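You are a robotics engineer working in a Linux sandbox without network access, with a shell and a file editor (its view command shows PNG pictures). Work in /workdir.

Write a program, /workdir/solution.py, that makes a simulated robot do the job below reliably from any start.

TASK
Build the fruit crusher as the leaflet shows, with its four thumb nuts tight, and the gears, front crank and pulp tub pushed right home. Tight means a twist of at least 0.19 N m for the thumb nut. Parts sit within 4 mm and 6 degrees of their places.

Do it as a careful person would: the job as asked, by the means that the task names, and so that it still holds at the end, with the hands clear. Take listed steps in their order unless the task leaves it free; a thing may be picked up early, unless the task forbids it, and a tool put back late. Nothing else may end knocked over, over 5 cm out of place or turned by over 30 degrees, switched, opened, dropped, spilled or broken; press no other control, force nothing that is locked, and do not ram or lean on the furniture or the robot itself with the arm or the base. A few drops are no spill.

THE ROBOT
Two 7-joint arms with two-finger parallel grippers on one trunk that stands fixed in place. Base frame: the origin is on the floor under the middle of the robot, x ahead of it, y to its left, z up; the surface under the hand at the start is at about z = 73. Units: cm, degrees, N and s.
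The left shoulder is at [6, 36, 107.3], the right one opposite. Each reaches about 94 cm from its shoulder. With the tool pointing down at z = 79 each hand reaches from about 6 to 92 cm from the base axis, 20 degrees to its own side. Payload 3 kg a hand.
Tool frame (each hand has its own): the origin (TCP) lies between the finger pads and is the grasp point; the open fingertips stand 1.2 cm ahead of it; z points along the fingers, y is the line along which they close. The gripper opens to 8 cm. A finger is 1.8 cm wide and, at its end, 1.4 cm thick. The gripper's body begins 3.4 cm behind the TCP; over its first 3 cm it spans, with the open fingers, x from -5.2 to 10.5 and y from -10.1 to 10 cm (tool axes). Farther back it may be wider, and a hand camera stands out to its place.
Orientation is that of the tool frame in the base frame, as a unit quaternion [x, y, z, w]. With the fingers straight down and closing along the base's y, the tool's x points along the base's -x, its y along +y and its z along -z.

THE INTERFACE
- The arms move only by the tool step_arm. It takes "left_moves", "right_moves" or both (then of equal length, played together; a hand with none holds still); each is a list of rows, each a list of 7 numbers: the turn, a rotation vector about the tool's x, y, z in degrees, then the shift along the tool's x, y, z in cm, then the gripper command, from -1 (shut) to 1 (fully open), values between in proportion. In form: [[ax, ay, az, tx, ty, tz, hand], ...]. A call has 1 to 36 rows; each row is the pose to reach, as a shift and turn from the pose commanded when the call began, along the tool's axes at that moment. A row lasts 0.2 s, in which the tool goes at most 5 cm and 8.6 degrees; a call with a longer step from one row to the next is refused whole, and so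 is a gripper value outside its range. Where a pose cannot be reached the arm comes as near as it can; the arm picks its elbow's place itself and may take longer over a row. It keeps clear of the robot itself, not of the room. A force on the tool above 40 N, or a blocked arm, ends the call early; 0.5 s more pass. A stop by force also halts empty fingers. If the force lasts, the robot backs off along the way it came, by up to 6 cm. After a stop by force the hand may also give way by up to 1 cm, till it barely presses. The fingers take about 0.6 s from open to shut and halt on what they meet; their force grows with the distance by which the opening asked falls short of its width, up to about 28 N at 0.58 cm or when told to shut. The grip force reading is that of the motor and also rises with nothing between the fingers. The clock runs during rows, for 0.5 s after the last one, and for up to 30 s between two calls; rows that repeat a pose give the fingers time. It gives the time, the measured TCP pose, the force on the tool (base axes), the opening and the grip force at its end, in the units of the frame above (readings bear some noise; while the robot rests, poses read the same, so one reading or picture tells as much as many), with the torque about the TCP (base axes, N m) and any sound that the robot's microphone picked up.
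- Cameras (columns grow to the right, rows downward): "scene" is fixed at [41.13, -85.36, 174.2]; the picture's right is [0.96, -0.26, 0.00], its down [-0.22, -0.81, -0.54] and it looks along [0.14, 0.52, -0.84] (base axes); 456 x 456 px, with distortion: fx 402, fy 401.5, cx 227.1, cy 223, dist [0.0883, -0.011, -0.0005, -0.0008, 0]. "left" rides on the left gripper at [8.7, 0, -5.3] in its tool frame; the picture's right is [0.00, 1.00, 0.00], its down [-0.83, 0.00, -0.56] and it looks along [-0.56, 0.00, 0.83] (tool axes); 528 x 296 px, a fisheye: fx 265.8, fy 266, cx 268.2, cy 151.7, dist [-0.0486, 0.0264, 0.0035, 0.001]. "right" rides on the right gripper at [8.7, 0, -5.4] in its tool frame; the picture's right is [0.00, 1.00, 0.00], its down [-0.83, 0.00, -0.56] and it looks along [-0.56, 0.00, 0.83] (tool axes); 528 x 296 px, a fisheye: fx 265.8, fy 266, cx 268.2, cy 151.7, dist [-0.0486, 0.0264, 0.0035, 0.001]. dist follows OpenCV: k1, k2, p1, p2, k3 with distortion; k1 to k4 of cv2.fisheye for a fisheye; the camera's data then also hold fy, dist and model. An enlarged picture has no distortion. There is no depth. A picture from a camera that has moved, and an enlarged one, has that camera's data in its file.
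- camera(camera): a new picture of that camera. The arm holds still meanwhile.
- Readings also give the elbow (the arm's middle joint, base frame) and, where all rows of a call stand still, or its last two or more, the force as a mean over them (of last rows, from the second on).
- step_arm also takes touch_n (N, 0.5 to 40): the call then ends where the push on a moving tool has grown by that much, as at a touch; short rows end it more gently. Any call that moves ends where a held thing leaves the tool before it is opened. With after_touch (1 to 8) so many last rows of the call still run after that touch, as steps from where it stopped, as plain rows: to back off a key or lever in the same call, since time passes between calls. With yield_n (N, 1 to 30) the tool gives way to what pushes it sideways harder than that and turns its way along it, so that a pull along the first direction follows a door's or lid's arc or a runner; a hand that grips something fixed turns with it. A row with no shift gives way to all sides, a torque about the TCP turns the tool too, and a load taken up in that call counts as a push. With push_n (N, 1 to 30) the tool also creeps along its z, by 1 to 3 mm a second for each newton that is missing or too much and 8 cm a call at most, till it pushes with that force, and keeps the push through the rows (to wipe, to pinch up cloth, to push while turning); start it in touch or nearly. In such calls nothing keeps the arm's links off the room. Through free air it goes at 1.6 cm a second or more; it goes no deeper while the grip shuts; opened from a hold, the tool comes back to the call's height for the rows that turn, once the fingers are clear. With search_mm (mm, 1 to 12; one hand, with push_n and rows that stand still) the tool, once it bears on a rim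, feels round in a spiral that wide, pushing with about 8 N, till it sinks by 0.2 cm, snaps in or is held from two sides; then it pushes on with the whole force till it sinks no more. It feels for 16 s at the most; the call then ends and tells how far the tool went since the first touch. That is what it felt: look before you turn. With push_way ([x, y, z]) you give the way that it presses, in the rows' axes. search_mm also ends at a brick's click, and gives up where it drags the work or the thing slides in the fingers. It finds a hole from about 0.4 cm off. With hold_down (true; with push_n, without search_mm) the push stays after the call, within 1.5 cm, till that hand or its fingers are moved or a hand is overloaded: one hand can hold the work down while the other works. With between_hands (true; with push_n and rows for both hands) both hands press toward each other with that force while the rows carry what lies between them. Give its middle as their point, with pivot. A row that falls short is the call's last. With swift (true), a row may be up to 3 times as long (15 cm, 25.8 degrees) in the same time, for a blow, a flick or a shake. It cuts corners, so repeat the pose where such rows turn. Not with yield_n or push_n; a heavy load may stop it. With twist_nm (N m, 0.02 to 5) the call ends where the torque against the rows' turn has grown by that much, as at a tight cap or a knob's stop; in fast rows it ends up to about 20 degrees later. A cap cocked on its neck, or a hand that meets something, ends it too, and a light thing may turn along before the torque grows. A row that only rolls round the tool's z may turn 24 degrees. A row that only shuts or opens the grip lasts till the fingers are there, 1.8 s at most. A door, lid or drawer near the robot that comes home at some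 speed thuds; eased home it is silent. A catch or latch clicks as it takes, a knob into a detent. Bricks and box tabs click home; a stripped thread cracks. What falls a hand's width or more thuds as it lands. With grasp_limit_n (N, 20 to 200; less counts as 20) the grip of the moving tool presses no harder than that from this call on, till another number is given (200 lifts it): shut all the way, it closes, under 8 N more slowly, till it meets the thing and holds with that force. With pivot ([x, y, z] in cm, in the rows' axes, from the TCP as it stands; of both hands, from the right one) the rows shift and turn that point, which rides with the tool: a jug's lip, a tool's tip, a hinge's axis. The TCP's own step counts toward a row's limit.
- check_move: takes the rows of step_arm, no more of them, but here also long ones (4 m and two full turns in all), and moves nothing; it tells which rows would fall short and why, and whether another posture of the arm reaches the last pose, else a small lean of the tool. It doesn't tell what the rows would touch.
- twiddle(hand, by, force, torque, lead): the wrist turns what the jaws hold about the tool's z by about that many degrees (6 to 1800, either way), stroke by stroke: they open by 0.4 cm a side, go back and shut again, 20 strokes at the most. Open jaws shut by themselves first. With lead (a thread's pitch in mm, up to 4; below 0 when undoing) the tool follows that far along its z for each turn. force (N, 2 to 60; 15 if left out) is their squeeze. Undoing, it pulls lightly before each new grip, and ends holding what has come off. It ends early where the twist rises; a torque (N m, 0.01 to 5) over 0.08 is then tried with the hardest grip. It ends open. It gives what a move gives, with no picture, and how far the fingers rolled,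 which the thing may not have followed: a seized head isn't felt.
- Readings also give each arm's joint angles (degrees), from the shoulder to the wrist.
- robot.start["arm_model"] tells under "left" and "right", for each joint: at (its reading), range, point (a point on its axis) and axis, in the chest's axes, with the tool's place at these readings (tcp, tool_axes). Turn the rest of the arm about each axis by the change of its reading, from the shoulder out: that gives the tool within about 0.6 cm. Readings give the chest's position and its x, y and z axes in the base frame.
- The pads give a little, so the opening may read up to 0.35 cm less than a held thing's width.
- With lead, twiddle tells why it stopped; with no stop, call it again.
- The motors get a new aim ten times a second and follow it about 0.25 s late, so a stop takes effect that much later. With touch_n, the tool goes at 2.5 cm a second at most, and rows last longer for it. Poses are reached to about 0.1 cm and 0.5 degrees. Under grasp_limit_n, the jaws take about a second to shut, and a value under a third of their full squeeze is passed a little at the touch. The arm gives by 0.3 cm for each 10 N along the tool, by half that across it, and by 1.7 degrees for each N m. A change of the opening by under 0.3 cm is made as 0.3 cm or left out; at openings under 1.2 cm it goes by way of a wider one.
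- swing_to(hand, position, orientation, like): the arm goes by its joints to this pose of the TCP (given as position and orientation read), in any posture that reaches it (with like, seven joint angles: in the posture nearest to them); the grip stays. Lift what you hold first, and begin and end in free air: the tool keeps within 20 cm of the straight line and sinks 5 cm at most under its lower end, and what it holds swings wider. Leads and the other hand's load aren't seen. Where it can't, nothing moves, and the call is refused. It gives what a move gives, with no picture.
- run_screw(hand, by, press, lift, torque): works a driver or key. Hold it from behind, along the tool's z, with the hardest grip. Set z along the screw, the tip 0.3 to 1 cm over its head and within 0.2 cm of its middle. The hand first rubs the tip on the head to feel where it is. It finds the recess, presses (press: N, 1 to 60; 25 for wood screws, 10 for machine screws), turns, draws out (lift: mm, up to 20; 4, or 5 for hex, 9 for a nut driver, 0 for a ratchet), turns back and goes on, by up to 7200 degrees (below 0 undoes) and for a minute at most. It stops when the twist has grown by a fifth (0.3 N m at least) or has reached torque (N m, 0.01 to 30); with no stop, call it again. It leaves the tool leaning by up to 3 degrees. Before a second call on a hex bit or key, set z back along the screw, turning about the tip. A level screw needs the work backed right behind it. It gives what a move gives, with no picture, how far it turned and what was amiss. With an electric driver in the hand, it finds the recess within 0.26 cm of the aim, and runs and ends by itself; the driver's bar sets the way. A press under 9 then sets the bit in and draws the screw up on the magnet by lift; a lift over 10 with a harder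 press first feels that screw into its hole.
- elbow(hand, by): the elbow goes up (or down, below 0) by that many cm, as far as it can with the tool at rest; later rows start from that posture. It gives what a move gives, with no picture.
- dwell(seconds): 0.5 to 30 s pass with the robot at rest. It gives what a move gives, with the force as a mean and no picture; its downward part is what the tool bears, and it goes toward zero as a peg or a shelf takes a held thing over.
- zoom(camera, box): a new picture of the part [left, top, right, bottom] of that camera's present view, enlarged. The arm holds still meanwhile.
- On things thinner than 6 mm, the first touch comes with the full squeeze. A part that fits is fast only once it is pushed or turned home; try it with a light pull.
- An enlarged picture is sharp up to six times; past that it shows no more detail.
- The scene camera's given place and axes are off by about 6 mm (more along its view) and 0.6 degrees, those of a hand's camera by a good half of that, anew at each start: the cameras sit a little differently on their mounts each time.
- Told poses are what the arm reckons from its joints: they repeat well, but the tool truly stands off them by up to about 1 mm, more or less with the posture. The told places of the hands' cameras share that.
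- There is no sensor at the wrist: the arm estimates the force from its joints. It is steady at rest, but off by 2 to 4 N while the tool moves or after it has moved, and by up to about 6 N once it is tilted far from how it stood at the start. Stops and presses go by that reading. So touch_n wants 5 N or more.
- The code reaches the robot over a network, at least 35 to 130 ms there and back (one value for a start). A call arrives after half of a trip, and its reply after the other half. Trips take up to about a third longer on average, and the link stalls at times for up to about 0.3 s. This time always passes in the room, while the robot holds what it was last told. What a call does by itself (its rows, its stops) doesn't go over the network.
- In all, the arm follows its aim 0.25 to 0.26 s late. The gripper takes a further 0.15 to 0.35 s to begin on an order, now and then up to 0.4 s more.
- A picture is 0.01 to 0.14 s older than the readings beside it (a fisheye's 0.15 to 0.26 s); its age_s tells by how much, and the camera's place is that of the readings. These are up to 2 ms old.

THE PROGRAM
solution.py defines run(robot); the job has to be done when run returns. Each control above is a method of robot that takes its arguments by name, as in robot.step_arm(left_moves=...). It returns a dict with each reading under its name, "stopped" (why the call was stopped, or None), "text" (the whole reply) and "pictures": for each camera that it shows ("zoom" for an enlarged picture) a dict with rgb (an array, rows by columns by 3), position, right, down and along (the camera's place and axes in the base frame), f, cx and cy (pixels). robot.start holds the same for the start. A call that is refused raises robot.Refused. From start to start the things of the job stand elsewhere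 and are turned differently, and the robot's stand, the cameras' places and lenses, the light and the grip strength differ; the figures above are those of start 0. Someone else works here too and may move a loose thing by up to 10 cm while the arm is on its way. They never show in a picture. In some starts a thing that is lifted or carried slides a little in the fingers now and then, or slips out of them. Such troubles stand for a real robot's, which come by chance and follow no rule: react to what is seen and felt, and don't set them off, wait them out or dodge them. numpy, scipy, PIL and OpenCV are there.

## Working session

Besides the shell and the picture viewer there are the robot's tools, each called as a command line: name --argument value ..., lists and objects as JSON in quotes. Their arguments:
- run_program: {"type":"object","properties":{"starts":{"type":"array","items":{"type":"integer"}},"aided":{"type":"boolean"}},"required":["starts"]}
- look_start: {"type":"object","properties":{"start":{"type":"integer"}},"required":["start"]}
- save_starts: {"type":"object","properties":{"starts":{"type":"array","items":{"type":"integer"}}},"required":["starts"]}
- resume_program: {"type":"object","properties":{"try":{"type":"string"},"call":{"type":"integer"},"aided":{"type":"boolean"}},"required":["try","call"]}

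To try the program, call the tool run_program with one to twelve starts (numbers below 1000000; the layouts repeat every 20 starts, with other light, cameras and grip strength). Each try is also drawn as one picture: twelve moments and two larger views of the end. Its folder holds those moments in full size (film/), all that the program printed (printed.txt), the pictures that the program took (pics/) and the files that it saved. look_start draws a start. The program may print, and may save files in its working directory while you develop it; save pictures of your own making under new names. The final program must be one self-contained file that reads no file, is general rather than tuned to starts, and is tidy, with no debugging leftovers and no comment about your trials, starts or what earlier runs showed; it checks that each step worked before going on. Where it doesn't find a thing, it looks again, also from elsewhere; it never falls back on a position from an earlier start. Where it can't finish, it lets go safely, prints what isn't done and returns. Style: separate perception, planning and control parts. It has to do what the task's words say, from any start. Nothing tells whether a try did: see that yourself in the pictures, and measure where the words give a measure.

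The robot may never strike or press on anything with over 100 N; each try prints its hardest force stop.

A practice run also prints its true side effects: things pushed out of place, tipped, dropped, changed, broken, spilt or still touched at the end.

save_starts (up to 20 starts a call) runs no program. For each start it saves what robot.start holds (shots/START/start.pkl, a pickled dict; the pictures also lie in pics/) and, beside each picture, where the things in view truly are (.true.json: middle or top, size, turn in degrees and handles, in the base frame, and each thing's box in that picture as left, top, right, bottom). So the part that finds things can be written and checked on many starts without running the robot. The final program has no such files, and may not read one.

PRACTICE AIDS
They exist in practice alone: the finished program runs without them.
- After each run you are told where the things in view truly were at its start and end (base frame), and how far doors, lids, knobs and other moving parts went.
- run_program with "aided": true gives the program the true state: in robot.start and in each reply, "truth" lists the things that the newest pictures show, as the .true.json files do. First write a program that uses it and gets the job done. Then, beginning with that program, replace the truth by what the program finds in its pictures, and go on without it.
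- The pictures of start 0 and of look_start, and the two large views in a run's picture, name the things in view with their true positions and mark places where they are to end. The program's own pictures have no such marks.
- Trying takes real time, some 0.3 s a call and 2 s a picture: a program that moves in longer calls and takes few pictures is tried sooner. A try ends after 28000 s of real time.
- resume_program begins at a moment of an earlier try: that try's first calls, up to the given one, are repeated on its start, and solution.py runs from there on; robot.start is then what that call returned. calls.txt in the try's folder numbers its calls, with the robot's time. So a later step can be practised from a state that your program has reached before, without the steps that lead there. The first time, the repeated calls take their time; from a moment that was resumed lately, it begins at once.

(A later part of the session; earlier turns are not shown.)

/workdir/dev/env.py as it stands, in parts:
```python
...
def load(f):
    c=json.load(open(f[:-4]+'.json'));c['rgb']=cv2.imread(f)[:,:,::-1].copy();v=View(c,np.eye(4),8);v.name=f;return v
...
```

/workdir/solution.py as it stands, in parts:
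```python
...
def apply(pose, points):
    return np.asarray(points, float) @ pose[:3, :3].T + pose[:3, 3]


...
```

```bash
cd /workdir && for d in runs/066_* runs/069_*; do echo "== $d"; grep -niE "force|block" $d/calls.txt | grep -viE "twiddle" | cut -c1-200 | head -8; done; cat dev/calls.py | head -40
```

```text
== runs/066_start304
== runs/066_start308
== runs/066_start315
== runs/066_start316
== runs/066_start319
== runs/066_start331
== runs/069_start333
== runs/069_start334
== runs/069_start335
== runs/069_start336
== runs/069_start337
== runs/069_start338
== runs/069_start339
== runs/069_start340
== runs/069_start341
== runs/069_start342
"""calls.py RUN A B : calls of a tidy run with the camera place of each picture."""
import sys,glob,json
run=glob.glob(f'/workdir/runs/{sys.argv[1]}*')[0]; a,b=map(int,sys.argv[2:4])
F=sorted(glob.glob(run+'/pics/*_zoom.png'),key=lambda f:int(f.split('/')[-1].split('_')[0])); k=0; out=[]
for l in open(run+'/calls.txt'):
    w=l.split(); n=int(w[0]); t=f'{n}:{w[1]}{w[3][0] if w[3]!="step_arm" else ""}'
    if w[3]=='zoom':
        c=json.load(open(F[k][:-4]+'.json')); t+=f"<{F[k].split('/')[-1].split('_')[0]} {[round(v) for v in c['position']]} f{c['f']:.0f}>"; k+=1
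    if a<=n<=b and w[3]!='dwell' or a<=n<=b and 0: out.append(t)
print(' '.join(out))
```

```bash
cd /workdir && grep -n "twiddle" runs/069_start337/calls.txt; echo; grep -nE -i "twiddle|not tight|rolled|screw" runs/033_start177/printed.txt | cut -c1-400 | head -40
```

```text
361:361 723.0 s twiddle
363:363 786.6 s twiddle
365:365 837.2 s twiddle
367:367 840.6 s twiddle
377:377 917.2 s twiddle
379:379 990.3 s twiddle
381:381 1051.5 s twiddle
383:383 1089.3 s twiddle
385:385 1135.4 s twiddle
387:387 1139.3 s twiddle
397:397 1184.5 s twiddle
399:399 1235.4 s twiddle
428:428 1346.4 s twiddle
430:430 1408.2 s twiddle
432:432 1442.3 s twiddle
434:434 1505.8 s twiddle
436:436 1548.5 s twiddle
464:464 1662.6 s twiddle
466:466 1725.2 s twiddle
468:468 1761.5 s twiddle
470:470 1774.4 s twiddle
494:494 1872.4 s twiddle
496:496 1934.8 s twiddle
498:498 2006.2 s twiddle
500:500 2047.5 s twiddle
502:502 2090.5 s twiddle

3:rear left thumb nut: the nut is not tight on its bar
4:rear left thumb nut: the nut is not tight on its bar
```

```bash
cd /workdir && sed -n 1755,1900p solution.py; grep -n "not tight" -B48 -A12 solution.py
```

```text
# Control
# ======================================================================================

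class Setback(Exception):
    """A step went wrong in a way that another attempt may mend."""


class Missing(Setback):
    """A search of the whole table has not turned up a thing."""


class Arm:
    """One arm with its gripper and camera."""

    ROW_CM, ROW_DEGREES, ROWS_PER_CALL = 4.8, 8.2, 20

    def __init__(self, robot, side):
        self.robot, self.side = robot, side
        start = robot.start
        chest = from_axes(start["chest position"], start["chest axes"])
        self.kinematics = Kinematics(start["arm_model"][side], chest)
        self.read(start)
        self.lens = {key: start["pictures"][side][key] for key in ("f", "cx", "cy")}
        self.mount = inverse(self.tool) @ View(start["pictures"][side], self.tool, self.opening).told
        self.correction = np.zeros(6)
        self.jaws = min(8.0, self.opening)
        self.missed = []

    def read(self, reply):
        self.tool = shift(*reply[f"{self.side}_position"])
        self.tool[:3, :3] = Rotation.from_quat(reply[f"{self.side}_orientation"]).as_matrix()
        self.force = np.array(reply[f"{self.side}_force"], float)
        self.opening = float(reply[f"{self.side}_gripper_width"])
        self.joints = np.array(reply[f"{self.side}_joint angles"], float)
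        self.stopped = reply["stopped"] or ""
        # The shoulder has two sets of angles for each posture; the flipped one is near its limits.
        self.flipped = abs(self.joints[2]) > 90
        if self.flipped:
            self.joints[:3] = wrap(self.joints[:3] * [1, -1, 1] + [180, 0, 180])

    def play(self, poses, **options):
        """Runs one row for each pose."""
        rows = [[*np.roll(to_twist(inverse(self.tool) @ pose), 3).tolist(), self.jaws / 4 - 1]
                for pose in poses]
        self.read(self.robot.step_arm(**{f"{self.side}_moves": rows}, **options))
        if "left the tool" in self.stopped:
            raise Setback("the part slipped out of the fingers")

    def paced(self, waypoints, pace):
        """One pose a row along the waypoints, easing in and out; `pace` 1 is full speed."""
        points = [self.tool, *waypoints]
        legs = [max(np.divide(gap(a, b), (self.ROW_CM, self.ROW_DEGREES))) + 1e-6
                for a, b in zip(points, points[1:])]
        ends = np.cumsum(legs)
        count = int(np.ceil(ends[-1] / pace + 1.5))
        steps = np.minimum(1, 0.4 * np.minimum(np.arange(count) + 1, count - np.arange(count)))
        poses = []
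        for reached in np.cumsum(steps) / steps.sum() * ends[-1]:
            leg = min(np.searchsorted(ends, reached), len(legs) - 1)
            poses.append(blend(points[leg + 1], points[leg], (ends[leg] - reached) / legs[leg]))
        return poses

    def short_of(self, pose):
        """How far the tool is from a pose, four degrees counting as a cm."""
        return max(np.divide(gap(self.tool, pose), (1, 4)))

    def follow(self, waypoints, pace=1.0, tolerance=0.5):
        """Moves through free air."""
        poses = self.paced(waypoints, pace)
        parts = np.array_split(poses, -(-len(poses) // self.ROWS_PER_CALL))
        for part in parts:
            self.play(self.paced(part, pace) + [part[-1]])
            if not self.stopped and self.short_of(part[-1]) > 0.5:
                self.play(self.paced(part[-1:], pace)[:36])
            if self.stopped or self.short_of(part[-1]) > (tolerance if part is parts[-1] else 3):
                self.missed.append(poses[-1])
                raise Setback(f"the {self.side} arm fell short {self.stopped}")

    def creep(self, waypoints, speed=1.0, touch=10):
        """Moves at `speed` cm/s until it meets `touch` newtons. Tells whether it got through."""
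        poses = []
        for start, goal in zip([self.tool, *waypoints], waypoints):
            distance, angle = gap(start, goal)
            count = int(np.clip(np.ceil(max(distance, angle / 8) / (0.2 * speed)),
                                1, 36 // len(waypoints)))
            poses += [blend(start, goal, (k + 1) / count) for k in range(count)]
        self.play(poses, touch_n=touch)
        if not self.stopped and gap(self.tool, poses[-1])[0] > 0.25:
            self.play([self.tool @ inverse(poses[-1]) @ self.tool])
            return False
        return not self.stopped

    def close_in(self, pose, touch=10):
        """Goes the last bit to a pose among things."""
        if not self.creep([pose], 2.0, touch) and self.short_of(pose) > 0.25:
            self.missed.append(pose)
            raise Setback("something is in the hand's way")

    def set_jaws(self, opening):
        self.jaws = float(np.clip(opening, 0, 8))
        self.play([self.tool])

    def screw(self, torque, pitch_mm, drop, opening):
        """Runs the nut between the jaws down by `drop`. Tells whether it met the torque twice.

        The hand drifts as it twiddles, so it is set back on the nut between the rounds.
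        """
        top, sunk, met = self.tool[:3, 3], 0, 0
        for _ in range(8):
            reply = self.robot.twiddle(hand=self.side, by=540 if met else 1260, force=18,
                                       torque=torque, lead=pitch_mm)
            self.read(reply)
            self.jaws = opening
            met += "torque" in self.stopped
            if met == 2 or (self.stopped and "torque" not in self.stopped):
                break
            sunk = min(drop, sunk + reply["fingers rolled"] / 360 * pitch_mm / 10)
            self.creep([shift(*top - sunk * Z - self.tool[:3, 3]) @ self.tool], 2.0)
        self.set_jaws(opening)
        return met == 2

    def change_posture(self, control, **aim):
        self.read(control(hand=self.side, **aim))
        if self.stopped:
            raise Setback(f"the {self.side} arm can't change its posture {self.stopped}")

    def raise_elbow(self):
        self.change_posture(self.robot.elbow, by=30)

    def unwind(self):
        """Swings the joints back to their usual posture. The hand must be well in the clear."""
        self.change_posture(self.robot.swing_to, position=self.tool[:3, 3].tolist(),
                            orientation=Rotation.from_matrix(self.tool[:3, :3]).as_quat().tolist(),
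                            like=self.kinematics.solve([self.tool])[0][0].tolist())

    def picture(self, point, radius):
        """An enlarged view of a ball about the point; its eye is reckoned from the tool's reading."""
        local = apply(inverse(self.tool @ self.mount), point)
        off_axis = np.arctan2(np.linalg.norm(local[:2]), local[2])
        column, row = unit(local[:2]) * off_axis * self.lens["f"] + [self.lens["cx"], self.lens["cy"]]
        half = np.clip(np.arctan2(radius, np.linalg.norm(local)) * self.lens["f"], 44, 205)
        column, row = np.clip(column, half + 1, 527 - half), np.clip(row, 9, 287)
        area = [float(v) for v in (column - half, row - 8, column + half, row + 8)]
        self.read(self.robot.dwell(seconds=0.5))
        reply = self.robot.zoom(camera=self.side, box=area)
        picture = dict(reply["pictures"]["zoom"], position=(self.tool @ self.mount)[:3, 3])
2417-                raise Setback("the roller won't go in")
2418-            roller = self.leave_on_frame(seat)
2419-        self.confirm(roller, seat, [0.1, 0.15, 0.2, 1.5, 4, 0.5], Y)
2420-
2421-    def fit_bar(self, side):
2422-        """The rollers leave the fingers no room, so the bar slides the last bit by itself."""
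2423-        seat = shift(0, side * WALL_Y, WALL_TOP + 0.5)
2424-        bar = self.scene.fitted_at("bar", seat)
2425-        if bar is None:
2426-            self.fetch("bar", [shift(z=4.5) @ seat, shift(z=1.4) @ seat])
2427-            entry = shift(z=STUD_TOP - WALL_TOP) @ seat
2428-            depth = 1.9 - 0.3 * abs(self.grip.pose[0, 3])
2429-            focus = apply(entry @ self.grip.pose, [4.5 + max(0, self.grasp[0, 3]), 0, 1])
2430-            self.ease_in(entry, -Z, 0.8, depth, focus, 9)
2431-            bar = self.leave_on_frame(seat)
2432-        self.confirm(bar, seat, [0.1, 0.1, 0.2, 0.5, 1.5, 0.5])
2433-
2434-    # ---- Nuts ----
2435-
2436-    def start_nut(self, entry):
2437-        """Sets a nut on its stud. The jaws stay shut on it."""
2438-        self.fetch("nut", [shift(z=2.4) @ entry, entry])
2439-        self.line_up(shift(z=0.9) @ entry, entry[:3, 3] - Z, 5)
2440-        slip = to_twist(self.grasp @ self.grip.pose)
2441-        if abs(slip[0]) > 0.25 or abs(slip[2]) > 0.5 or abs(slip[4]) > 4:
2442-            raise Setback("the nut sits askew in the fingers")
2443-        self.slide(shift(z=0.3) @ entry)
2444-        self.slide(shift(z=-1.4) @ entry, speed=0.4, touch=6)
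2445-        nut, self.load = self.load, None
2446-        nut.fitted, nut.pose = True, self.arm.tool @ self.grasp
2447-        return nut
2448-
2449-    def fit_nut(self, end, side):
2450-        seat = shift(end * STUD_X, side * WALL_Y, WALL_TOP + 2.6)
2451-        nut = self.scene.fitted_at("nut", seat)
2452-        if nut is None:
2453-            nut = self.start_nut(shift(*seat[:2, 3], STUD_TOP + 1.6))
2454-        else:
2455-            place = shift(*seat[:2, 3], (inverse(self.scene.frame) @ nut.pose)[2, 3])
2456-            grips = sorted(FITTING_GRIPS["nut"], key=lambda grip: grip.cost)
2457-            paths = [[shift(z=5) @ place @ grip.pose, place @ grip.pose] for grip in grips]
2458-            self.begin(self.planner.stroke(nut, paths, ROUND_NUT))
2459-        drop = (nut.pose - self.scene.frame @ seat)[2, 3]
2460-        tight = self.arm.screw(NUT_TORQUE, NUT_PITCH_MM, drop, ROUND_NUT)
2461-        nut.pose = self.scene.frame @ seat
2462-        self.withdraw()
2463-        slack = [0.05, 0.05, 0.4, 0.5, 0.5, 0.1]
2464-        if not (self.inspect(nut, slack, lambda at: gap(at, seat)[0] < 0.25) and tight):
2465:            raise Setback("the nut is not tight on its bar")
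2466-
2467-    # ---- Gears and crank ----
2468-
2469-    def shaft_roll(self, end):
2470-        """Measures how far the square of a shaft is turned about y."""
2471-        self.use(self.right)
2472-        view = self.look(apply(self.scene.frame, [end * SHAFT_X, -9.5, SHAFT_Z]), 19, 4, 60, -5)
2473-        if view:
2474-            place = self.scene.frame @ on_shaft(end, 0, MESH / 2)
2475-            others = self.scene.bodies(self.scene.fitted_at("roller", on_shaft(end)))
2476-            pose, rating = search([view], SHAFT, place, [0.1, 0.1, 0.1, 0.1, 20, 0.1], others, place)
2477-            if rating > SURE:
```

```bash
cd /workdir && grep -nE "^NUT_TORQUE|NUT_PITCH_MM|^ROUND_NUT|NUT_TORQUE" solution.py | head; sed -n 355,402p runs/069_start337/calls.txt | tr '\n' ';'; echo; grep -n "def attempt" -A40 solution.py | head -80; tail -60 solution.py
```

```text
2311:NUT_TORQUE, NUT_PITCH_MM, PRESS_FORCE = 0.34, 1.5, 30
2312:ROUND_NUT = 3.85  # The opening at which the jaws pass round a nut's head.
2460:        tight = self.arm.screw(NUT_TORQUE, NUT_PITCH_MM, drop, ROUND_NUT)
355 649.7 s zoom;356 651.5 s step_arm;357 652.6 s dwell;358 652.6 s zoom;359 654.7 s step_arm;360 658.9 s step_arm;361 723.0 s twiddle;362 724.2 s step_arm;363 786.6 s twiddle;364 787.4 s step_arm;365 837.2 s twiddle;366 838.0 s step_arm;367 840.6 s twiddle;368 842.0 s step_arm;369 843.7 s step_arm;370 844.8 s dwell;371 844.9 s zoom;372 846.8 s dwell;373 848.0 s step_arm;374 848.9 s step_arm;375 852.0 s step_arm;376 855.1 s step_arm;377 917.2 s twiddle;378 918.5 s step_arm;379 990.3 s twiddle;380 991.8 s step_arm;381 1051.5 s twiddle;382 1052.5 s step_arm;383 1089.3 s twiddle;384 1090.3 s step_arm;385 1135.4 s twiddle;386 1136.3 s step_arm;387 1139.3 s twiddle;388 1140.6 s step_arm;389 1142.3 s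 step_arm;390 1143.4 s dwell;391 1143.5 s zoom;392 1145.4 s dwell;393 1146.6 s step_arm;394 1147.4 s step_arm;395 1151.5 s step_arm;396 1154.7 s step_arm;397 1184.5 s twiddle;398 1185.8 s step_arm;399 1235.4 s twiddle;400 1236.1 s step_arm;401 1238.3 s step_arm;402 1239.4 s dwell;
2598:    def attempt(self, name, step, *where):
2599-        """Does a step, anew after each setback. Tells whether it is done."""
2600-        troubles = []
2601-        while len(troubles) < ATTEMPTS and troubles.count(Missing) < SEARCHES:
2602-            try:
2603-                if troubles:
2604-                    self.recover()
2605-                step(*where)
2606-                return True
2607-            except (Setback, self.robot.Refused) as trouble:
2608-                print(f"{name}: {trouble}")
2609-                troubles.append(type(trouble))
2610-        return False
2611-
2612-    def stand_clear(self):
2613-        if self.load:
2614-            self.recover()
2615-        self.park()
2616-
2617-
2618-def run(robot):
2619-    builder = Builder(robot)
2620-    left_over = list(itertools.dropwhile(lambda step: builder.attempt(*step), builder.steps()))
2621-    builder.attempt("standing clear", builder.stand_clear)
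2622-    if left_over:
2623-        print("Not done:", ", ".join(step[0] for step in left_over))
2624-    else:
2625-        print("The fruit crusher is built.")
            hopper = self.leave_on_frame(seat)
        self.confirm(hopper, seat, [0.15, 0.15, 0.2, 1.5, 1.5, 1])

    def fit_tub(self):
        """The tub goes in nose down, which keeps the wrist off the robot's own shoulders."""
        home, rest = shift(0.2, 0, BOARD_TOP), shift(-8.4, 0, BOARD_TOP)
        tub = self.scene.fitted_at("tub", home)
        if tub is None:
            entry = shift(-10.8, 0, BOARD_TOP + 0.45) @ turn(Y, 12) @ shift(-6.4)
            self.fetch("tub", [shift(-1.1, 0, 2) @ entry, shift(4.5) @ entry, rest])
            self.ease_in(entry, X, 1.1, 4.5, [-13, 0, 5], 12)
            if self.slide(shift(z=0.45) @ rest, rest, speed=1.2)[0] < -0.5:
                raise Setback("the tub won't go in")
            tub = self.leave_on_frame(rest)
        attitudes = [turn(X, roll) @ tilted(0, -30) for roll in (0, 10, -10, 18, -18)]
        self.press_home(tub, home[:3, 3], np.array([-10, 0, 3.0]), X, attitudes, 0,
                        [0.3, 0.2, 0.05, 0.2, 0.2, 1.5], 2.2)

    # ---- The whole ----

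    def steps(self):
        ends, sides = {1: "rear", -1: "front"}, {1: "left", -1: "right"}
        corners = {(end, side): f"{ends[end]} {sides[side]}" for side in SIGNS for end in SIGNS}
        return ([("finding the parts", self.survey)]
                + [(f"{name} bearing block", self.fit_block, *at) for at, name in corners.items()]
                + [(f"{name} roller", self.fit_roller, end) for end, name in ends.items()]
                + [(f"{name} keeper bar", self.fit_bar, side) for side, name in sides.items()]
                + [(f"{name} thumb nut", self.fit_nut, *at) for at, name in corners.items()]
                + [(f"{name} gear", self.fit_gear, end) for end, name in ends.items()]
                + [("crank", self.fit_crank), ("crank straight down", self.hang_crank),
                   ("hopper", self.fit_hopper), ("pulp tub", self.fit_tub)])

    def attempt(self, name, step, *where):
        """Does a step, anew after each setback. Tells whether it is done."""
        troubles = []
        while len(troubles) < ATTEMPTS and troubles.count(Missing) < SEARCHES:
            try:
                if troubles:
                    self.recover()
                step(*where)
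                return True
            except (Setback, self.robot.Refused) as trouble:
                print(f"{name}: {trouble}")
                troubles.append(type(trouble))
        return False

    def stand_clear(self):
        if self.load:
            self.recover()
        self.park()


def run(robot):
    builder = Builder(robot)
    left_over = list(itertools.dropwhile(lambda step: builder.attempt(*step), builder.steps()))
    builder.attempt("standing clear", builder.stand_clear)
    if left_over:
        print("Not done:", ", ".join(step[0] for step in left_over))
    else:
        print("The fruit crusher is built.")
```

```bash
cd /workdir && cat > dev/probe_twiddle.py <<'EOF'
import numpy as np
def run(robot):
    s = robot.start
    for side in ("left", "right"):
        print(side, s[f"{side}_position"], s[f"{side}_gripper_width"], s[f"{side}_joint angles"], s[f"{side}_force"])
    side = min(("left", "right"), key=lambda k: s[f"{k}_position"][2])
    for k in range(3):
        try:
            r = robot.twiddle(hand=side, by=540, force=18, torque=0.34, lead=1.5)
        except robot.Refused as e:
            print("refused", e); break
        print("----", k, repr(r["stopped"]), r.get("fingers rolled"))
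        print(r["text"])
EOF
cp dev/probe_twiddle.py solution.py
```

```text
(no output)
```

resume_program --try "069_start337" --call 366

```text
start 337: the program ran to its end; ended at 843 s after 3 calls; force stops 0; side effects: gr thumb nut is still touched; picture: runs/070_start337/film.png
truly, at the start (base frame, cm): bearing block middle [65.4, 14.9, 74.3], turned 103.0 degrees; bearing block middle [76.0, 13.7, 74.3], turned -37.0 degrees; bearing block middle [61.7, -14.3, 74.3], turned -71.0 degrees; bearing block middle [69.5, 26.8, 74.3], turned -63.0 degrees; fluted roller middle [76.5, -47.6, 76.6], turned 13.0 degrees; gear middle [62.4, -51.9, 77.1], turned -7.0 degrees; keeper bar middle [79.8, -29.5, 73.5], turned -90.0 degrees; fluted roller middle [84.6, -45.7, 76.6], turned -167.0 degrees; gear middle [61.8, -57.3, 77.1], turned -7.0 degrees; keeper bar middle [55.5, -12.0, 73.5], turned 10.0 degrees; crank middle [62.4, -38.3, 74.1], turned -37.0 degrees; hopper middle [90.2, 21.8, 76.9], turned -61.0 degrees; pulp tub middle [71.0, 3.2, 75.5], turned -103.0 degrees; thumb nut middle [59.7, 22.6, 74.6], turned -92.0 degrees; thumb nut middle [55.2, 17.3, 74.6], turned -89.0 degrees; thumb nut middle [68.3, 21.1, 74.6], turned -120.0 degrees
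truly, at the end (base frame, cm): bearing block middle [77.6, -9.4, 84.2], turned 90.0 degrees; bearing block middle [77.6, -20.6, 84.2], turned -90.0 degrees; bearing block middle [72.4, -20.6, 84.2], turned -90.0 degrees; bearing block middle [72.4, -9.4, 84.2], turned -90.0 degrees; fluted roller middle [77.6, -16.8, 84.5], turned 0.0 degrees; gear middle [62.4, -51.9, 77.1], turned -7.0 degrees; keeper bar middle [75.0, -20.7, 86.0], turned -90.0 degrees; fluted roller middle [72.5, -16.6, 84.5], turned 0.0 degrees; gear middle [61.8, -57.3, 77.1], turned -7.0 degrees; keeper bar middle [75.0, -9.5, 86.0], turned 90.0 degrees; crank middle [62.4, -38.3, 74.1], turned -37.0 degrees; hopper middle [90.2, 21.8, 76.9], turned -61.0 degrees; pulp tub middle [71.0, 3.2, 75.5], turned -103.0 degrees; thumb nut middle [83.5, -9.4, 88.1], turned -99.0 degrees; thumb nut middle [55.2, 17.3, 74.6], turned -89.0 degrees; thumb nut middle [68.3, 21.1, 74.6], turned -120.0 degrees
.09]
left_moment: [-0.1, 0.01, -0.02]
left_gripper_width: 3.3
left_grasp_force: 0.1
left_joint angles: [-62.9, -23.6, -6.9, 136.2, -3.1, 67.4, -8.4]
left_elbow: [2.8, 31.89, 139.5]
right_position: [83.47, -9.43, 89.86]
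right_orientation: [0.785, -0.619, 0.011, -0.029]
right_force: [-3.8, -1.1, 0.7]
right_mean force: [0.34, -0.38, 1.27]
right_moment: [0.13, 0.22, 0.18]
right_gripper_width: 2.48
right_grasp_force: 15.9
right_joint angles: [14.6, 71.8, 13.7, 30.2, -12.6, 75.3, -82.0]
right_elbow: [37.02, -25.9, 109.61]
chest position: [-0.02, -0.0, 107.31]
chest axes: [[1.0, 0.0, 0.0001], [0.0, 1.0, 0.0], [-0.0001, 0.0, 1.0]]
fingers rolled: 0.0
strokes: 0
stopped: the wrist has no room to roll
---- 1 'the wrist has no room to roll' 0.0
time: 842.1
left_position: [20.01, 76.01, 111.57]
left_orientation: [-0.498, 0.867, 0.0, -0.001]
left_force: [-0.4, 0.9, 1.1]
left_mean force: [-0.41, 0.97, 1.15]
left_moment: [-0.12, 0.05, 0.01]
left_gripper_width: 3.3
left_grasp_force: 0.0
left_joint angles: [-62.9, -23.6, -6.9, 136.2, -3.1, 67.3, -8.4]
left_elbow: [2.8, 31.89, 139.5]
right_position: [83.46, -9.43, 89.86]
right_orientation: [0.785, -0.619, 0.012, -0.029]
right_force: [4.1, 1.2, 0.7]
right_mean force: [2.77, 1.09, 0.7]
right_moment: [0.12, 0.09, 0.2]
right_gripper_width: 2.48
right_grasp_force: 15.8
right_joint angles: [14.5, 71.4, 13.7, 30.9, -12.7, 75.0, -82.0]
right_elbow: [37.01, -25.99, 109.79]
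chest position: [0.01, -0.0, 107.31]
chest axes: [[1.0, 0.0, -0.0002], [0.0, 1.0, 0.0], [0.0002, 0.0, 1.0]]
fingers rolled: 0.0
strokes: 0
stopped: the wrist has no room to roll
---- 2 'the wrist has no room to roll' 0.0
time: 843.3
left_position: [20.02, 76.01, 111.57]
left_orientation: [-0.498, 0.867, 0.0, -0.001]
left_force: [0.9, 1.5, 0.9]
left_mean force: [0.86, 1.49, 0.9]
left_moment: [-0.1, 0.22, -0.04]
left_gripper_width: 3.3
left_grasp_force: 0.1
left_joint angles: [-62.9, -23.6, -6.9, 136.2, -3.1, 67.3, -8.4]
left_elbow: [2.8, 31.89, 139.5]
right_position: [83.46, -9.43, 89.88]
right_orientation: [0.785, -0.619, 0.011, -0.028]
right_force: [5.9, 2.3, 0.5]
right_mean force: [6.15, 2.52, 0.42]
right_moment: [0.12, 0.19, 0.25]
right_gripper_width: 2.48
right_grasp_force: 16.2
right_joint angles: [15.4, 75.1, 13.7, 23.8, -12.7, 78.3, -82.6]
right_elbow: [36.88, -25.51, 107.7]
chest position: [0.01, 0.01, 107.31]
chest axes: [[1.0, 0.0, -0.0002], [0.0, 1.0, -0.0001], [0.0002, 0.0001, 1.0]]
fingers rolled: 0.0
strokes: 0
stopped: the wrist has no room to roll
```

```bash
cd /workdir && cp dev/final_7.py solution.py && ls runs | tail -2 && cat runs/070*/printed.txt | cut -c1-400
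```

```text
069_start342
070_start337
left [19.99, 76.01, 111.58] 3.3 [-62.9, -23.6, -6.9, 136.2, -3.1, 67.3, -8.4] [-0.4, 1.3, 0.8]
right [83.49, -9.43, 89.87] 3.98 [13.6, 68.5, 13.9, 36.6, -12.9, 71.6, -81.4] [0.1, -0.4, 0.4]
---- 0 'the wrist has no room to roll' 0.0
time: 840.6
left_position: [19.99, 76.0, 111.58]
left_orientation: [-0.498, 0.867, 0.0, -0.001]
left_force: [-0.6, 1.0, 1.3]
left_mean force: [-0.43, 1.19, 1.09]
left_moment: [-0.1, 0.01, -0.02]
left_gripper_width: 3.3
left_grasp_force: 0.1
left_joint angles: [-62.9, -23.6, -6.9, 136.2, -3.1, 67.4, -8.4]
left_elbow: [2.8, 31.89, 139.5]
right_position: [83.47, -9.43, 89.86]
right_orientation: [0.785, -0.619, 0.011, -0.029]
right_force: [-3.8, -1.1, 0.7]
right_mean force: [0.34, -0.38, 1.27]
right_moment: [0.13, 0.22, 0.18]
right_gripper_width: 2.48
right_grasp_force: 15.9
right_joint angles: [14.6, 71.8, 13.7, 30.2, -12.6, 75.3, -82.0]
right_elbow: [37.02, -25.9, 109.61]
chest position: [-0.02, -0.0, 107.31]
chest axes: [[1.0, 0.0, 0.0001], [0.0, 1.0, 0.0], [-0.0001, 0.0, 1.0]]
fingers rolled: 0.0
strokes: 0
stopped: the wrist has no room to roll
---- 1 'the wrist has no room to roll' 0.0
time: 842.1
left_position: [20.01, 76.01, 111.57]
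left_orientation: [-0.498, 0.867, 0.0, -0.001]
left_force: [-0.4, 0.9, 1.1]
left_mean force: [-0.41, 0.97, 1.15]
left_moment: [-0.12, 0.05, 0.01]
left_gripper_width: 3.3
left_grasp_force: 0.0
left_joint angles: [-62.9, -23.6, -6.9, 136.2, -3.1, 67.3, -8.4]
left_elbow: [2.8, 31.89, 139.5]
right_position: [83.46, -9.43, 89.86]
right_orientation: [0.785, -0.619, 0.012, -0.029]
right_force: [4.1, 1.2, 0.7]
right_mean force: [2.77, 1.09, 0.7]
right_moment: [0.12, 0.09, 0.2]
right_gripper_width: 2.48
right_grasp_force: 15.8
right_joint angles: [14.5, 71.4, 13.7, 30.9, -12.7, 75.0, -82.0]
right_elbow: [37.01, -25.99, 109.79]
chest position: [0.01, -0.0, 107.31]
chest axes: [[1.0, 0.0, -0.0002], [0.0, 1.0, 0.0], [0.0002, 0.0, 1.0]]
fingers rolled: 0.0
strokes: 0
stopped: the wrist has no room to roll
---- 2 'the wrist has no room to roll' 0.0
time: 843.3
left_position: [20.02, 76.01, 111.57]
left_orientation: [-0.498, 0.867, 0.0, -0.001]
left_force: [0.9, 1.5, 0.9]
left_mean force: [0.86, 1.49, 0.9]
left_moment: [-0.1, 0.22, -0.04]
left_gripper_width: 3.3
left_grasp_force: 0.1
left_joint angles: [-62.9, -23.6, -6.9, 136.2, -3.1, 67.3, -8.4]
left_elbow: [2.8, 31.89, 139.5]
right_position: [83.46, -9.43, 89.88]
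right_orientation: [0.785, -0.619, 0.011, -0.028]
right_force: [5.9, 2.3, 0.5]
right_mean force: [6.15, 2.52, 0.42]
right_moment: [0.12, 0.19, 0.25]
right_gripper_width: 2.48
right_grasp_force: 16.2
right_joint angles: [15.4, 75.1, 13.7, 23.8, -12.7, 78.3, -82.6]
right_elbow: [36.88, -25.51, 107.7]
chest position: [0.01, 0.01, 107.31]
chest axes: [[1.0, 0.0, -0.0002], [0.0, 1.0, -0.0001], [0.0002, 0.0001, 1.0]]
fingers rolled: 0.0
strokes: 0
stopped: the wrist has no room to roll
```

```bash
cd /workdir && grep -c "not tight" runs/*/printed.txt | grep -v ":0" ; echo; grep -l "no room to roll" runs/*/printed.txt; echo; for d in runs/*; do s=${d##*start}; if [ $((s % 20)) -eq 17 ]; then echo "$d: $(tail -1 $d/printed.txt | cut -c1-80)"; fi; done; grep -n "^ATTEMPTS" solution.py; grep -n "FITTING_GRIPS" solution.py; grep -n "^FITTING_GRIPS" -A32 solution.py; grep -n "^class Kinematics" -A110 solution.py
```

```text
runs/027_start137/printed.txt:1
runs/030_start143/printed.txt:1
runs/030_start150/printed.txt:1
runs/030_start155/printed.txt:1
runs/033_start177/printed.txt:2
runs/046_start242/printed.txt:1
runs/054_start289/printed.txt:1
runs/058_start298/printed.txt:2
runs/069_start337/printed.txt:2

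runs/070_start337/printed.txt

runs/008_start17: Refused: 327.05882352941177 is not a number from 0 to 296
runs/009_start17: ValueError: max() iterable argument is empty
runs/010_start37: the left arm fell short: None [ 76.92  31.56 108.19] [ 72.8   -4.5  104.48] [ 36
runs/025_start117: 
runs/027_start137: GAVE UP at 15 crank
runs/033_start177: BUILT
runs/048_start257: BUILT
runs/051_start277: The fruit crusher is built.
runs/058_start297: The fruit crusher is built.
runs/063_start317: The fruit crusher is built.
runs/069_start337: The fruit crusher is built.
runs/070_start337: stopped: the wrist has no room to roll
2310:ATTEMPTS, SEARCHES = 6, 2
1255:FITTING_GRIPS = {
1548:        path = [self.scene.frame @ place @ FITTING_GRIPS[kind][0].pose for place in places]
1552:        return self.move(thing, pose, SYMMETRIES[thing.kind], FITTING_GRIPS[thing.kind], [way_in])
2456:            grips = sorted(FITTING_GRIPS["nut"], key=lambda grip: grip.cost)
1255:FITTING_GRIPS = {
1256-    "block": [Grip(hold((0, 0, 0.57), yaw, lean), 2.5, abs(lean) / 30)
1257-              for yaw in (0, 180) for lean in (0, 15, -15, 30)],
1258-    "roller": [Grip(hold((0, -8.35, 0), 90, lean), 0.9, (lean + 18) / 9) for lean in (-18, -9, 0)],
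1259-    "bar": [Grip(hold((x, 0, 0.66 + abs(lean) / 130), yaw, lean), 1.68, abs(x) / 3 + abs(lean) / 30)
1260-            for x in (0, 2.6, -2.6) for yaw in (0, 180) for lean in (0, 15, -15)],
1261-    "nut": [Grip(hold((0, 0, 1.35), yaw, lean), 2.64, abs(lean) / 2)
1262-            for yaw in range(0, 360, 30) for lean in (0, 6, -6)],
1263-    "gear": [Grip(turn(Y, roll) @ hold((0, 0, 1.75), yaw), 1.39)
1264-             for roll in (0, 15, -15, 30) for yaw in (0, 180)],
1265-    "crank": [Grip(turn(Y, flip) @ hold((0, -1.25, 0.1), yaw), 2.19, yaw > 90)
1266-              for flip in (0, 180) for yaw in (90, 270)],
1267-    "hopper": [Grip(hold((x, y, 7.2), yaw + 90 * (y == 0), lean), 0.3, abs(lean) / 30)
1268-               for x, y in ((0, 6.85), (0, -6.85), (7.35, 0), (-7.35, 0))
1269-               for yaw in (0, 180) for lean in (0, 20)],
1270-    "tub": [Grip(hold((-8.7, 0, 3.6), yaw, lean), 2.4, abs(lean) / 30)
1271-            for yaw in (0, 180) for lean in (0, 15, -15)]}
1272-# Where else a part can be pinched to shift it: a point, the way the jaws close, and the width.
1273-PINCHES = {
1274-    "block": [((0, 0, 0), Y, 2.5), ((0, 0.9, 0), X, 3.3), ((0, -0.9, 0), X, 3.3),
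1275-              ((0, 0, 0), (1.65, 1.25, 0), 4.14), ((0, 0, 0), (1.65, -1.25, 0), 4.14),
1276-              ((1, 0, 0), Z, 2.6), ((-1, 0, 0), Z, 2.6)],
1277-    "roller": [((0, 0, 0), apply(turn(Y, roll), X), 4.96) for roll in range(0, 180, 30)],
1278-    "bar": [((x, 0, 0), Y, 1.68) for x in (0, 3, -3, 5, -5)],
1279-    "nut": [((0, 0, 0), Z, 3.2)]
1280-    + [((0, 0, 0.9), apply(turn(Z, yaw), X), 2.64) for yaw in range(0, 180, 30)],
1281-    "gear": [((0, 0, 0), Y, 1.39)]
1282-    + [((0, 0, 0), apply(turn(Y, roll), X), 5.9) for roll in range(0, 180, 30)],
1283-    "crank": [((0, -1.25, 0), X, 2.19), ((0, -1.45, 0), Y, 2.9), ((7, -5.12, 0), Y, 5.55)]
1284-    + [((7, y, 0), X, 2.14) for y in (-3.8, -4.6, -6)]
1285-    + [((x, -2.62, 0), Y, 0.55) for x in (2.3, 3.5, 4.7)],
1286-    "hopper": [((0, side * y, z), Y, 0.3) for side in SIGNS for y, z in ((6.85, 7.2), (4.05, 0.35))]
1287-    + [((side * x, 0, z), X, 0.3) for side in SIGNS for x, z in ((7.35, 7.2), (6, 0.35))],
969:class Kinematics:
970-    """One arm's joints, for telling beforehand which poses it reaches with room to spare."""
971-
972-    def __init__(self, model, chest):
973-        self.at = np.array(model["at"], float)
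974-        self.low, self.high = np.array(model["range"], float).T
975-        self.points = apply(chest, model["point"])
976-        self.axes = unit(np.array(model["axis"]) @ chest[:3, :3].T)
977-        tool = shift(*model["tcp"])
978-        tool[:3, :3] = Rotation.from_matrix(np.array(model["tool_axes"]).T).as_matrix()
979-        self.tool = chest @ tool
980-        self.shoulder = self.points[0]
981-
982-    def forward(self, joints):
983-        """Tool poses, and each joint's point and axis, for rows of joint angles."""
984-        chain = np.tile(np.eye(4), (len(joints), 1, 1))
985-        points, axes = [], []
986-        for point, axis, angles in zip(self.points, self.axes, np.radians(joints - self.at).T):
987-            points.append(chain[:, :3, :3] @ point + chain[:, :3, 3])
988-            axes.append(chain[:, :3, :3] @ axis)
989-            link = np.tile(np.eye(4), (len(joints), 1, 1))
990-            link[:, :3, :3] = Rotation.from_rotvec(np.outer(angles, axis)).as_matrix()
991-            link[:, :3, 3] = point - link[:, :3, :3] @ point
992-            chain = chain @ link
993-        return chain @ self.tool, np.stack(points, 1), np.stack(axes, 1)
994-
995-    def forearm(self, joints):
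996-        """For rows of joint angles, the middles of balls of FOREARM_RADIUS that cover the forearm."""
997-        _, points, axes = self.forward(joints)
998-        back = unit(points[:, 3] - points[:, 5])
999-        return np.stack([points[:, 5] + along * back + aside * axes[:, 5]
1000-                         for along in (0, 7, 14, 21) for aside in (-5, 0, 5)], axis=1)
1001-
1002-    def shoulder_room(self, joints):
1003-        """For rows of joint angles, the room left to the other arm, from its shoulder up."""
1004-        def distance(points):
1005-            offsets = np.minimum(points - self.shoulder * [1, -1, 1], [np.inf, np.inf, 0])
1006-            return np.linalg.norm(offsets, axis=2).min(axis=1)
1007-
1008-        corners = np.vstack([PALM.corners, WRIST.corners])
1009-        hand = distance(np.array([apply(pose, corners) for pose in self.forward(joints)[0]]))
1010-        return np.minimum(hand, distance(self.forearm(joints)) - FOREARM_RADIUS) - SHOULDER_BERTH
1011-
1012-    def bearing(self, point):
1013-        return heading(np.asarray(point)[:2] - self.shoulder[:2])
1014-
1015-    def _descend(self, joints, targets, ease, low, high):
1016-        """Moves the joints toward the targets within limits. Tells which have arrived."""
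1017-        for _ in range(22):
1018-            poses, points, axes = self.forward(joints)
1019-            spin = Rotation.from_matrix(targets[:, :3, :3] @ poses[:, :3, :3].transpose(0, 2, 1))
1020-            error = np.c_[(targets[:, :3, 3] - poses[:, :3, 3]) / 30, spin.as_rotvec()][..., None]
1021-            levers = np.cross(axes, poses[:, None, :3, 3] - points) / 30
1022-            jacobian = np.concatenate([levers, axes], axis=2)
1023-            free = ease * np.where((joints > low) & (joints < high), 1, 0.05)
1024-            jacobian = jacobian * free[..., None]
1025-            damping = 0.001 + 0.02 * np.abs(error).max(axis=1, keepdims=True)
1026-            normal = jacobian.transpose(0, 2, 1) @ jacobian + damping * np.eye(6)
1027-            step = np.degrees(jacobian @ np.linalg.solve(normal, error))[..., 0] * free
1028-            step *= np.minimum(1, 20 / (np.abs(step).max(axis=1, keepdims=True) + 1e-9))
1029-            joints = np.clip(joints + step, low, high)
1030-        return joints, np.abs(error).max(axis=(1, 2)) < 0.006
1031-
1032-    def _room(self, joints):
1033-        room = np.minimum(joints - self.low, self.high - joints)
1034-        room[:, 2] = 40 - np.abs(joints[:, 2]) / 2
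1035-        room[:, 3] = np.minimum(3 * room[:, 3], joints[:, 3] - 33)
1036-        room[:, 4] -= 50
1037-        room[:, 6] -= 15
1038-        return room.min(axis=1)
1039-
1040-    def solve(self, targets):
1041-        """Joint angles for each pose, and their room in degrees (below 0: not reached).
1042-
1043-        The elbow stays up, unless swinging it aside spares the wrist its limits.
1044-        """
1045-        targets = np.array(targets)
1046-        joints = np.tile([0, 10, 0, 115, 0, 60, 0.0], (len(targets), 1))
1047-        wrists = targets[:, :3, 3] - 20 * targets[:, :3, 2]
1048-        joints[:, 0] = self.axes[0, 2] * heading((wrists - self.shoulder).T)
1049-        poses, _, axes = self.forward(joints)
1050-        rest = Rotation.from_matrix(targets[:, :3, :3] @ poses[:, :3, :3].transpose(0, 2, 1))
1051-        joints[:, 6] = np.einsum("ij,ij->i", rest.as_rotvec(degrees=True), axes[:, 6])
1052-        spin_freely = np.eye(7)[6] * 360
1053-        joints, arrived = self._descend(joints, targets, np.array([1, 1, 0.1, 1, 1, 1, 1]),
1054-                                        self.low - spin_freely, self.high + spin_freely)
1055-        middle = (self.low[6] + self.high[6]) / 2
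1056-        joints[:, 6] = middle + wrap(joints[:, 6] - middle)
1057-        room = np.where(arrived, self._room(joints), -99)
1058-        cramped = np.flatnonzero(arrived & (room < 6) & (joints[:, 3] > 90))
1059-        if len(cramped):
1060-            margin = np.array([10, 10, 0, 3, 70, 10, 25])
1061-            swung, arrived = self._descend(joints[cramped], targets[cramped], np.ones(7),
1062-                                           self.low + margin, self.high - margin)
1063-            better = arrived & (self._room(swung) > 6)
1064-            joints[cramped[better]], room[cramped[better]] = swung[better], 6
1065-        return joints, room
1066-
1067-
1068-def bounds(shape, pose):
1069-    corners = apply(pose, shape.corners)
1070-    return corners.min(axis=0), corners.max(axis=0)
1071-
1072-
1073-class Obstacles:
1074-    """The table and what stands on it, as (shape, pose) pairs."""
1075-
1076-    def __init__(self, level, bodies):
1077-        self.level = level
1078-        self.bodies = [(shape, pose, *bounds(shape, pose), apply(pose, shape.points))
1079-                       for shape, pose in bodies]
```

```bash
cd /workdir && python3 - <<'EOF'
import pickle,glob
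f=sorted(glob.glob('shots/*/start.pkl'))
print(len(f), f[:3])
s=pickle.load(open(f[0],'rb'))
import json
print(json.dumps(s['arm_model']['right'],default=lambda a:a.tolist())[:2000])
EOF
```

```text
20 ['shots/0/start.pkl', 'shots/1/start.pkl', 'shots/10/start.pkl']
{"at": [15.07, -13.18, 7.48, 130.09, 1.85, 62.98, 21.5], "range": [[-164.0, 164.0], [-99.0, 99.0], [-164.0, 164.0], [6.0, 174.0], [-164.0, 164.0], [-33.0, 179.0], [-209.0, 119.0]], "point": [[6.0, -36.0, 0.0], [6.0, -36.0, 0.0], [-0.95, -37.87, 30.77], [6.46, -34.77, 32.63], [41.68, -20.61, 22.54], [41.68, -20.61, 22.54], [49.87, -17.39, 11.84]], "axis": [[0.0, 0.0, 1.0], [-0.26, 0.9656, 0.0], [-0.2201, -0.0593, 0.9737], [-0.3801, 0.9245, -0.0297], [0.829, 0.3263, -0.4541], [-0.3667, 0.9304, -0.0009], [0.0005, -0.0007, -1.0]], "slides": [false, false, false, false, false, false, false], "tcp": [49.87, -17.4, 1.84], "tool_axes": [[-1.0, -0.0002, -0.0005], [-0.0002, 1.0, -0.0007], [0.0005, -0.0007, -1.0]]}
```

```bash
cd /workdir && grep -nE "^def " solution.py | head -40; grep -n "^def tilted" -A10 solution.py; grep -n "^def hold" -A8 solution.py; grep -n "^def turn(" -A8 solution.py;  cat > dev/probe_twiddle.py <<'EOF'
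import numpy as np
from scipy.spatial.transform import Rotation as R
def state(r, side="right"):
    rot = R.from_quat(r[f"{side}_orientation"]); z = rot.as_matrix()[:, 2]
    return rot, np.array(r[f"{side}_position"]), z
def tell(tag, r):
    rot, p, z = state(r)
    print(tag, "t", r["time"], "stop", repr(r["stopped"]), "rolled", r.get("fingers rolled"), "p", p, "lean %.1f" % np.degrees(np.arccos(-z[2])), "z", z.round(3),
          "joints", r["right_joint angles"], "F", r["right_force"], "w", r["right_gripper_width"])
def run(robot):
    r = robot.start
    tell("start", r)
    rot, top, z = state(r)
    out = np.r_[z[:2] / np.linalg.norm(z[:2]), 0]
    want = out * np.sin(np.radians(6)) - np.array([0, 0, np.cos(np.radians(6))])
    for k in range(4):
        rot, p, z = state(r)
        axis = np.cross(z, want)
        rv = rot.inv().apply(np.degrees(axis)); d = rot.inv().apply(top - p)
        r = robot.step_arm(right_moves=[[*(rv * f), *(d * f), 3.85 / 4 - 1] for f in (0.5, 1)], touch_n=10)
        tell("set", r)
        r = robot.twiddle(hand="right", by=540, force=18, torque=0.34, lead=1.5)
        tell("twiddle", r)
        print("   ", r["text"].split("chest axes")[1].split("\n", 1)[1].replace("\n", " | "))
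EOF
cp dev/probe_twiddle.py solution.py
```

```text
23:def shift(x=0.0, y=0.0, z=0.0):
29:def turn(axis, angle=1.0):
35:def inverse(pose):
42:def apply(pose, points):
46:def from_axes(origin, axes):
52:def nudged(pose, twist):
59:def from_twist(twist):
63:def to_twist(pose):
67:def twist_between(start, goal):
72:def blend(start, goal, fraction):
76:def gap(first, second):
82:def heading(direction):
86:def wrap(angle, period=360.0):
90:def unit(vectors):
94:def box(xs, ys, zs):
100:def ring(radius, z, sides=32, phase=0.0):
105:def lathe(*profile, sides=32):
110:def square(half, z):
114:def outside_by(hull, points):
211:def chamfered(xs, ys, zs, cut):
218:def frame_shape():
235:def block_shape():
245:def roller_shape():
253:def shaft_solids(far_end):
259:def bar_shape():
265:def nut_shape():
270:def gear_shape():
278:def bore_shape():
284:def crank_shape():
292:def hopper_shape():
302:def tub_shape():
310:def roller_rack_shape():
319:def gear_rack_shape():
327:def leaflet_shape():
338:def pad_shape():
345:def finger_shape():
352:def palm_shape():
358:def wrist_shape():
393:def hand_bodies(tool, opening):
563:def thinned(index, most):
1183:def tilted(yaw, lean=0):
1184-    """The tool's attitude from above.
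1185-
1186-    At yaw 0 the jaws close along y and the camera is toward -x; `lean` raises the camera.
1187-    """
1188-    return turn(Z, yaw) @ turn(Y, lean) @ POINTING_DOWN
1189-
1190-
1191-def hold(point, yaw, lean=0):
1192-    """The tool's pose with the middle of its pads at a point."""
1193-    return shift(*point) @ tilted(yaw, lean) @ shift(z=-PAD_MIDDLE)
1191:def hold(point, yaw, lean=0):
1192-    """The tool's pose with the middle of its pads at a point."""
1193-    return shift(*point) @ tilted(yaw, lean) @ shift(z=-PAD_MIDDLE)
1194-
1195-
1196-def leeway(arm, obstacles, poses):
1197-    """For each tool pose, the joints' room in degrees.
1198-
1199-    It counts for less where the arm comes near a thing or the other arm, and where
29:def turn(axis, angle=1.0):
30-    pose = np.eye(4)
31-    pose[:3, :3] = cv2.Rodrigues(np.radians(np.asarray(axis, float) * angle))[0]
32-    return pose
33-
34-
35-def inverse(pose):
36-    out = np.eye(4)
37-    out[:3, :3] = pose[:3, :3].T
```

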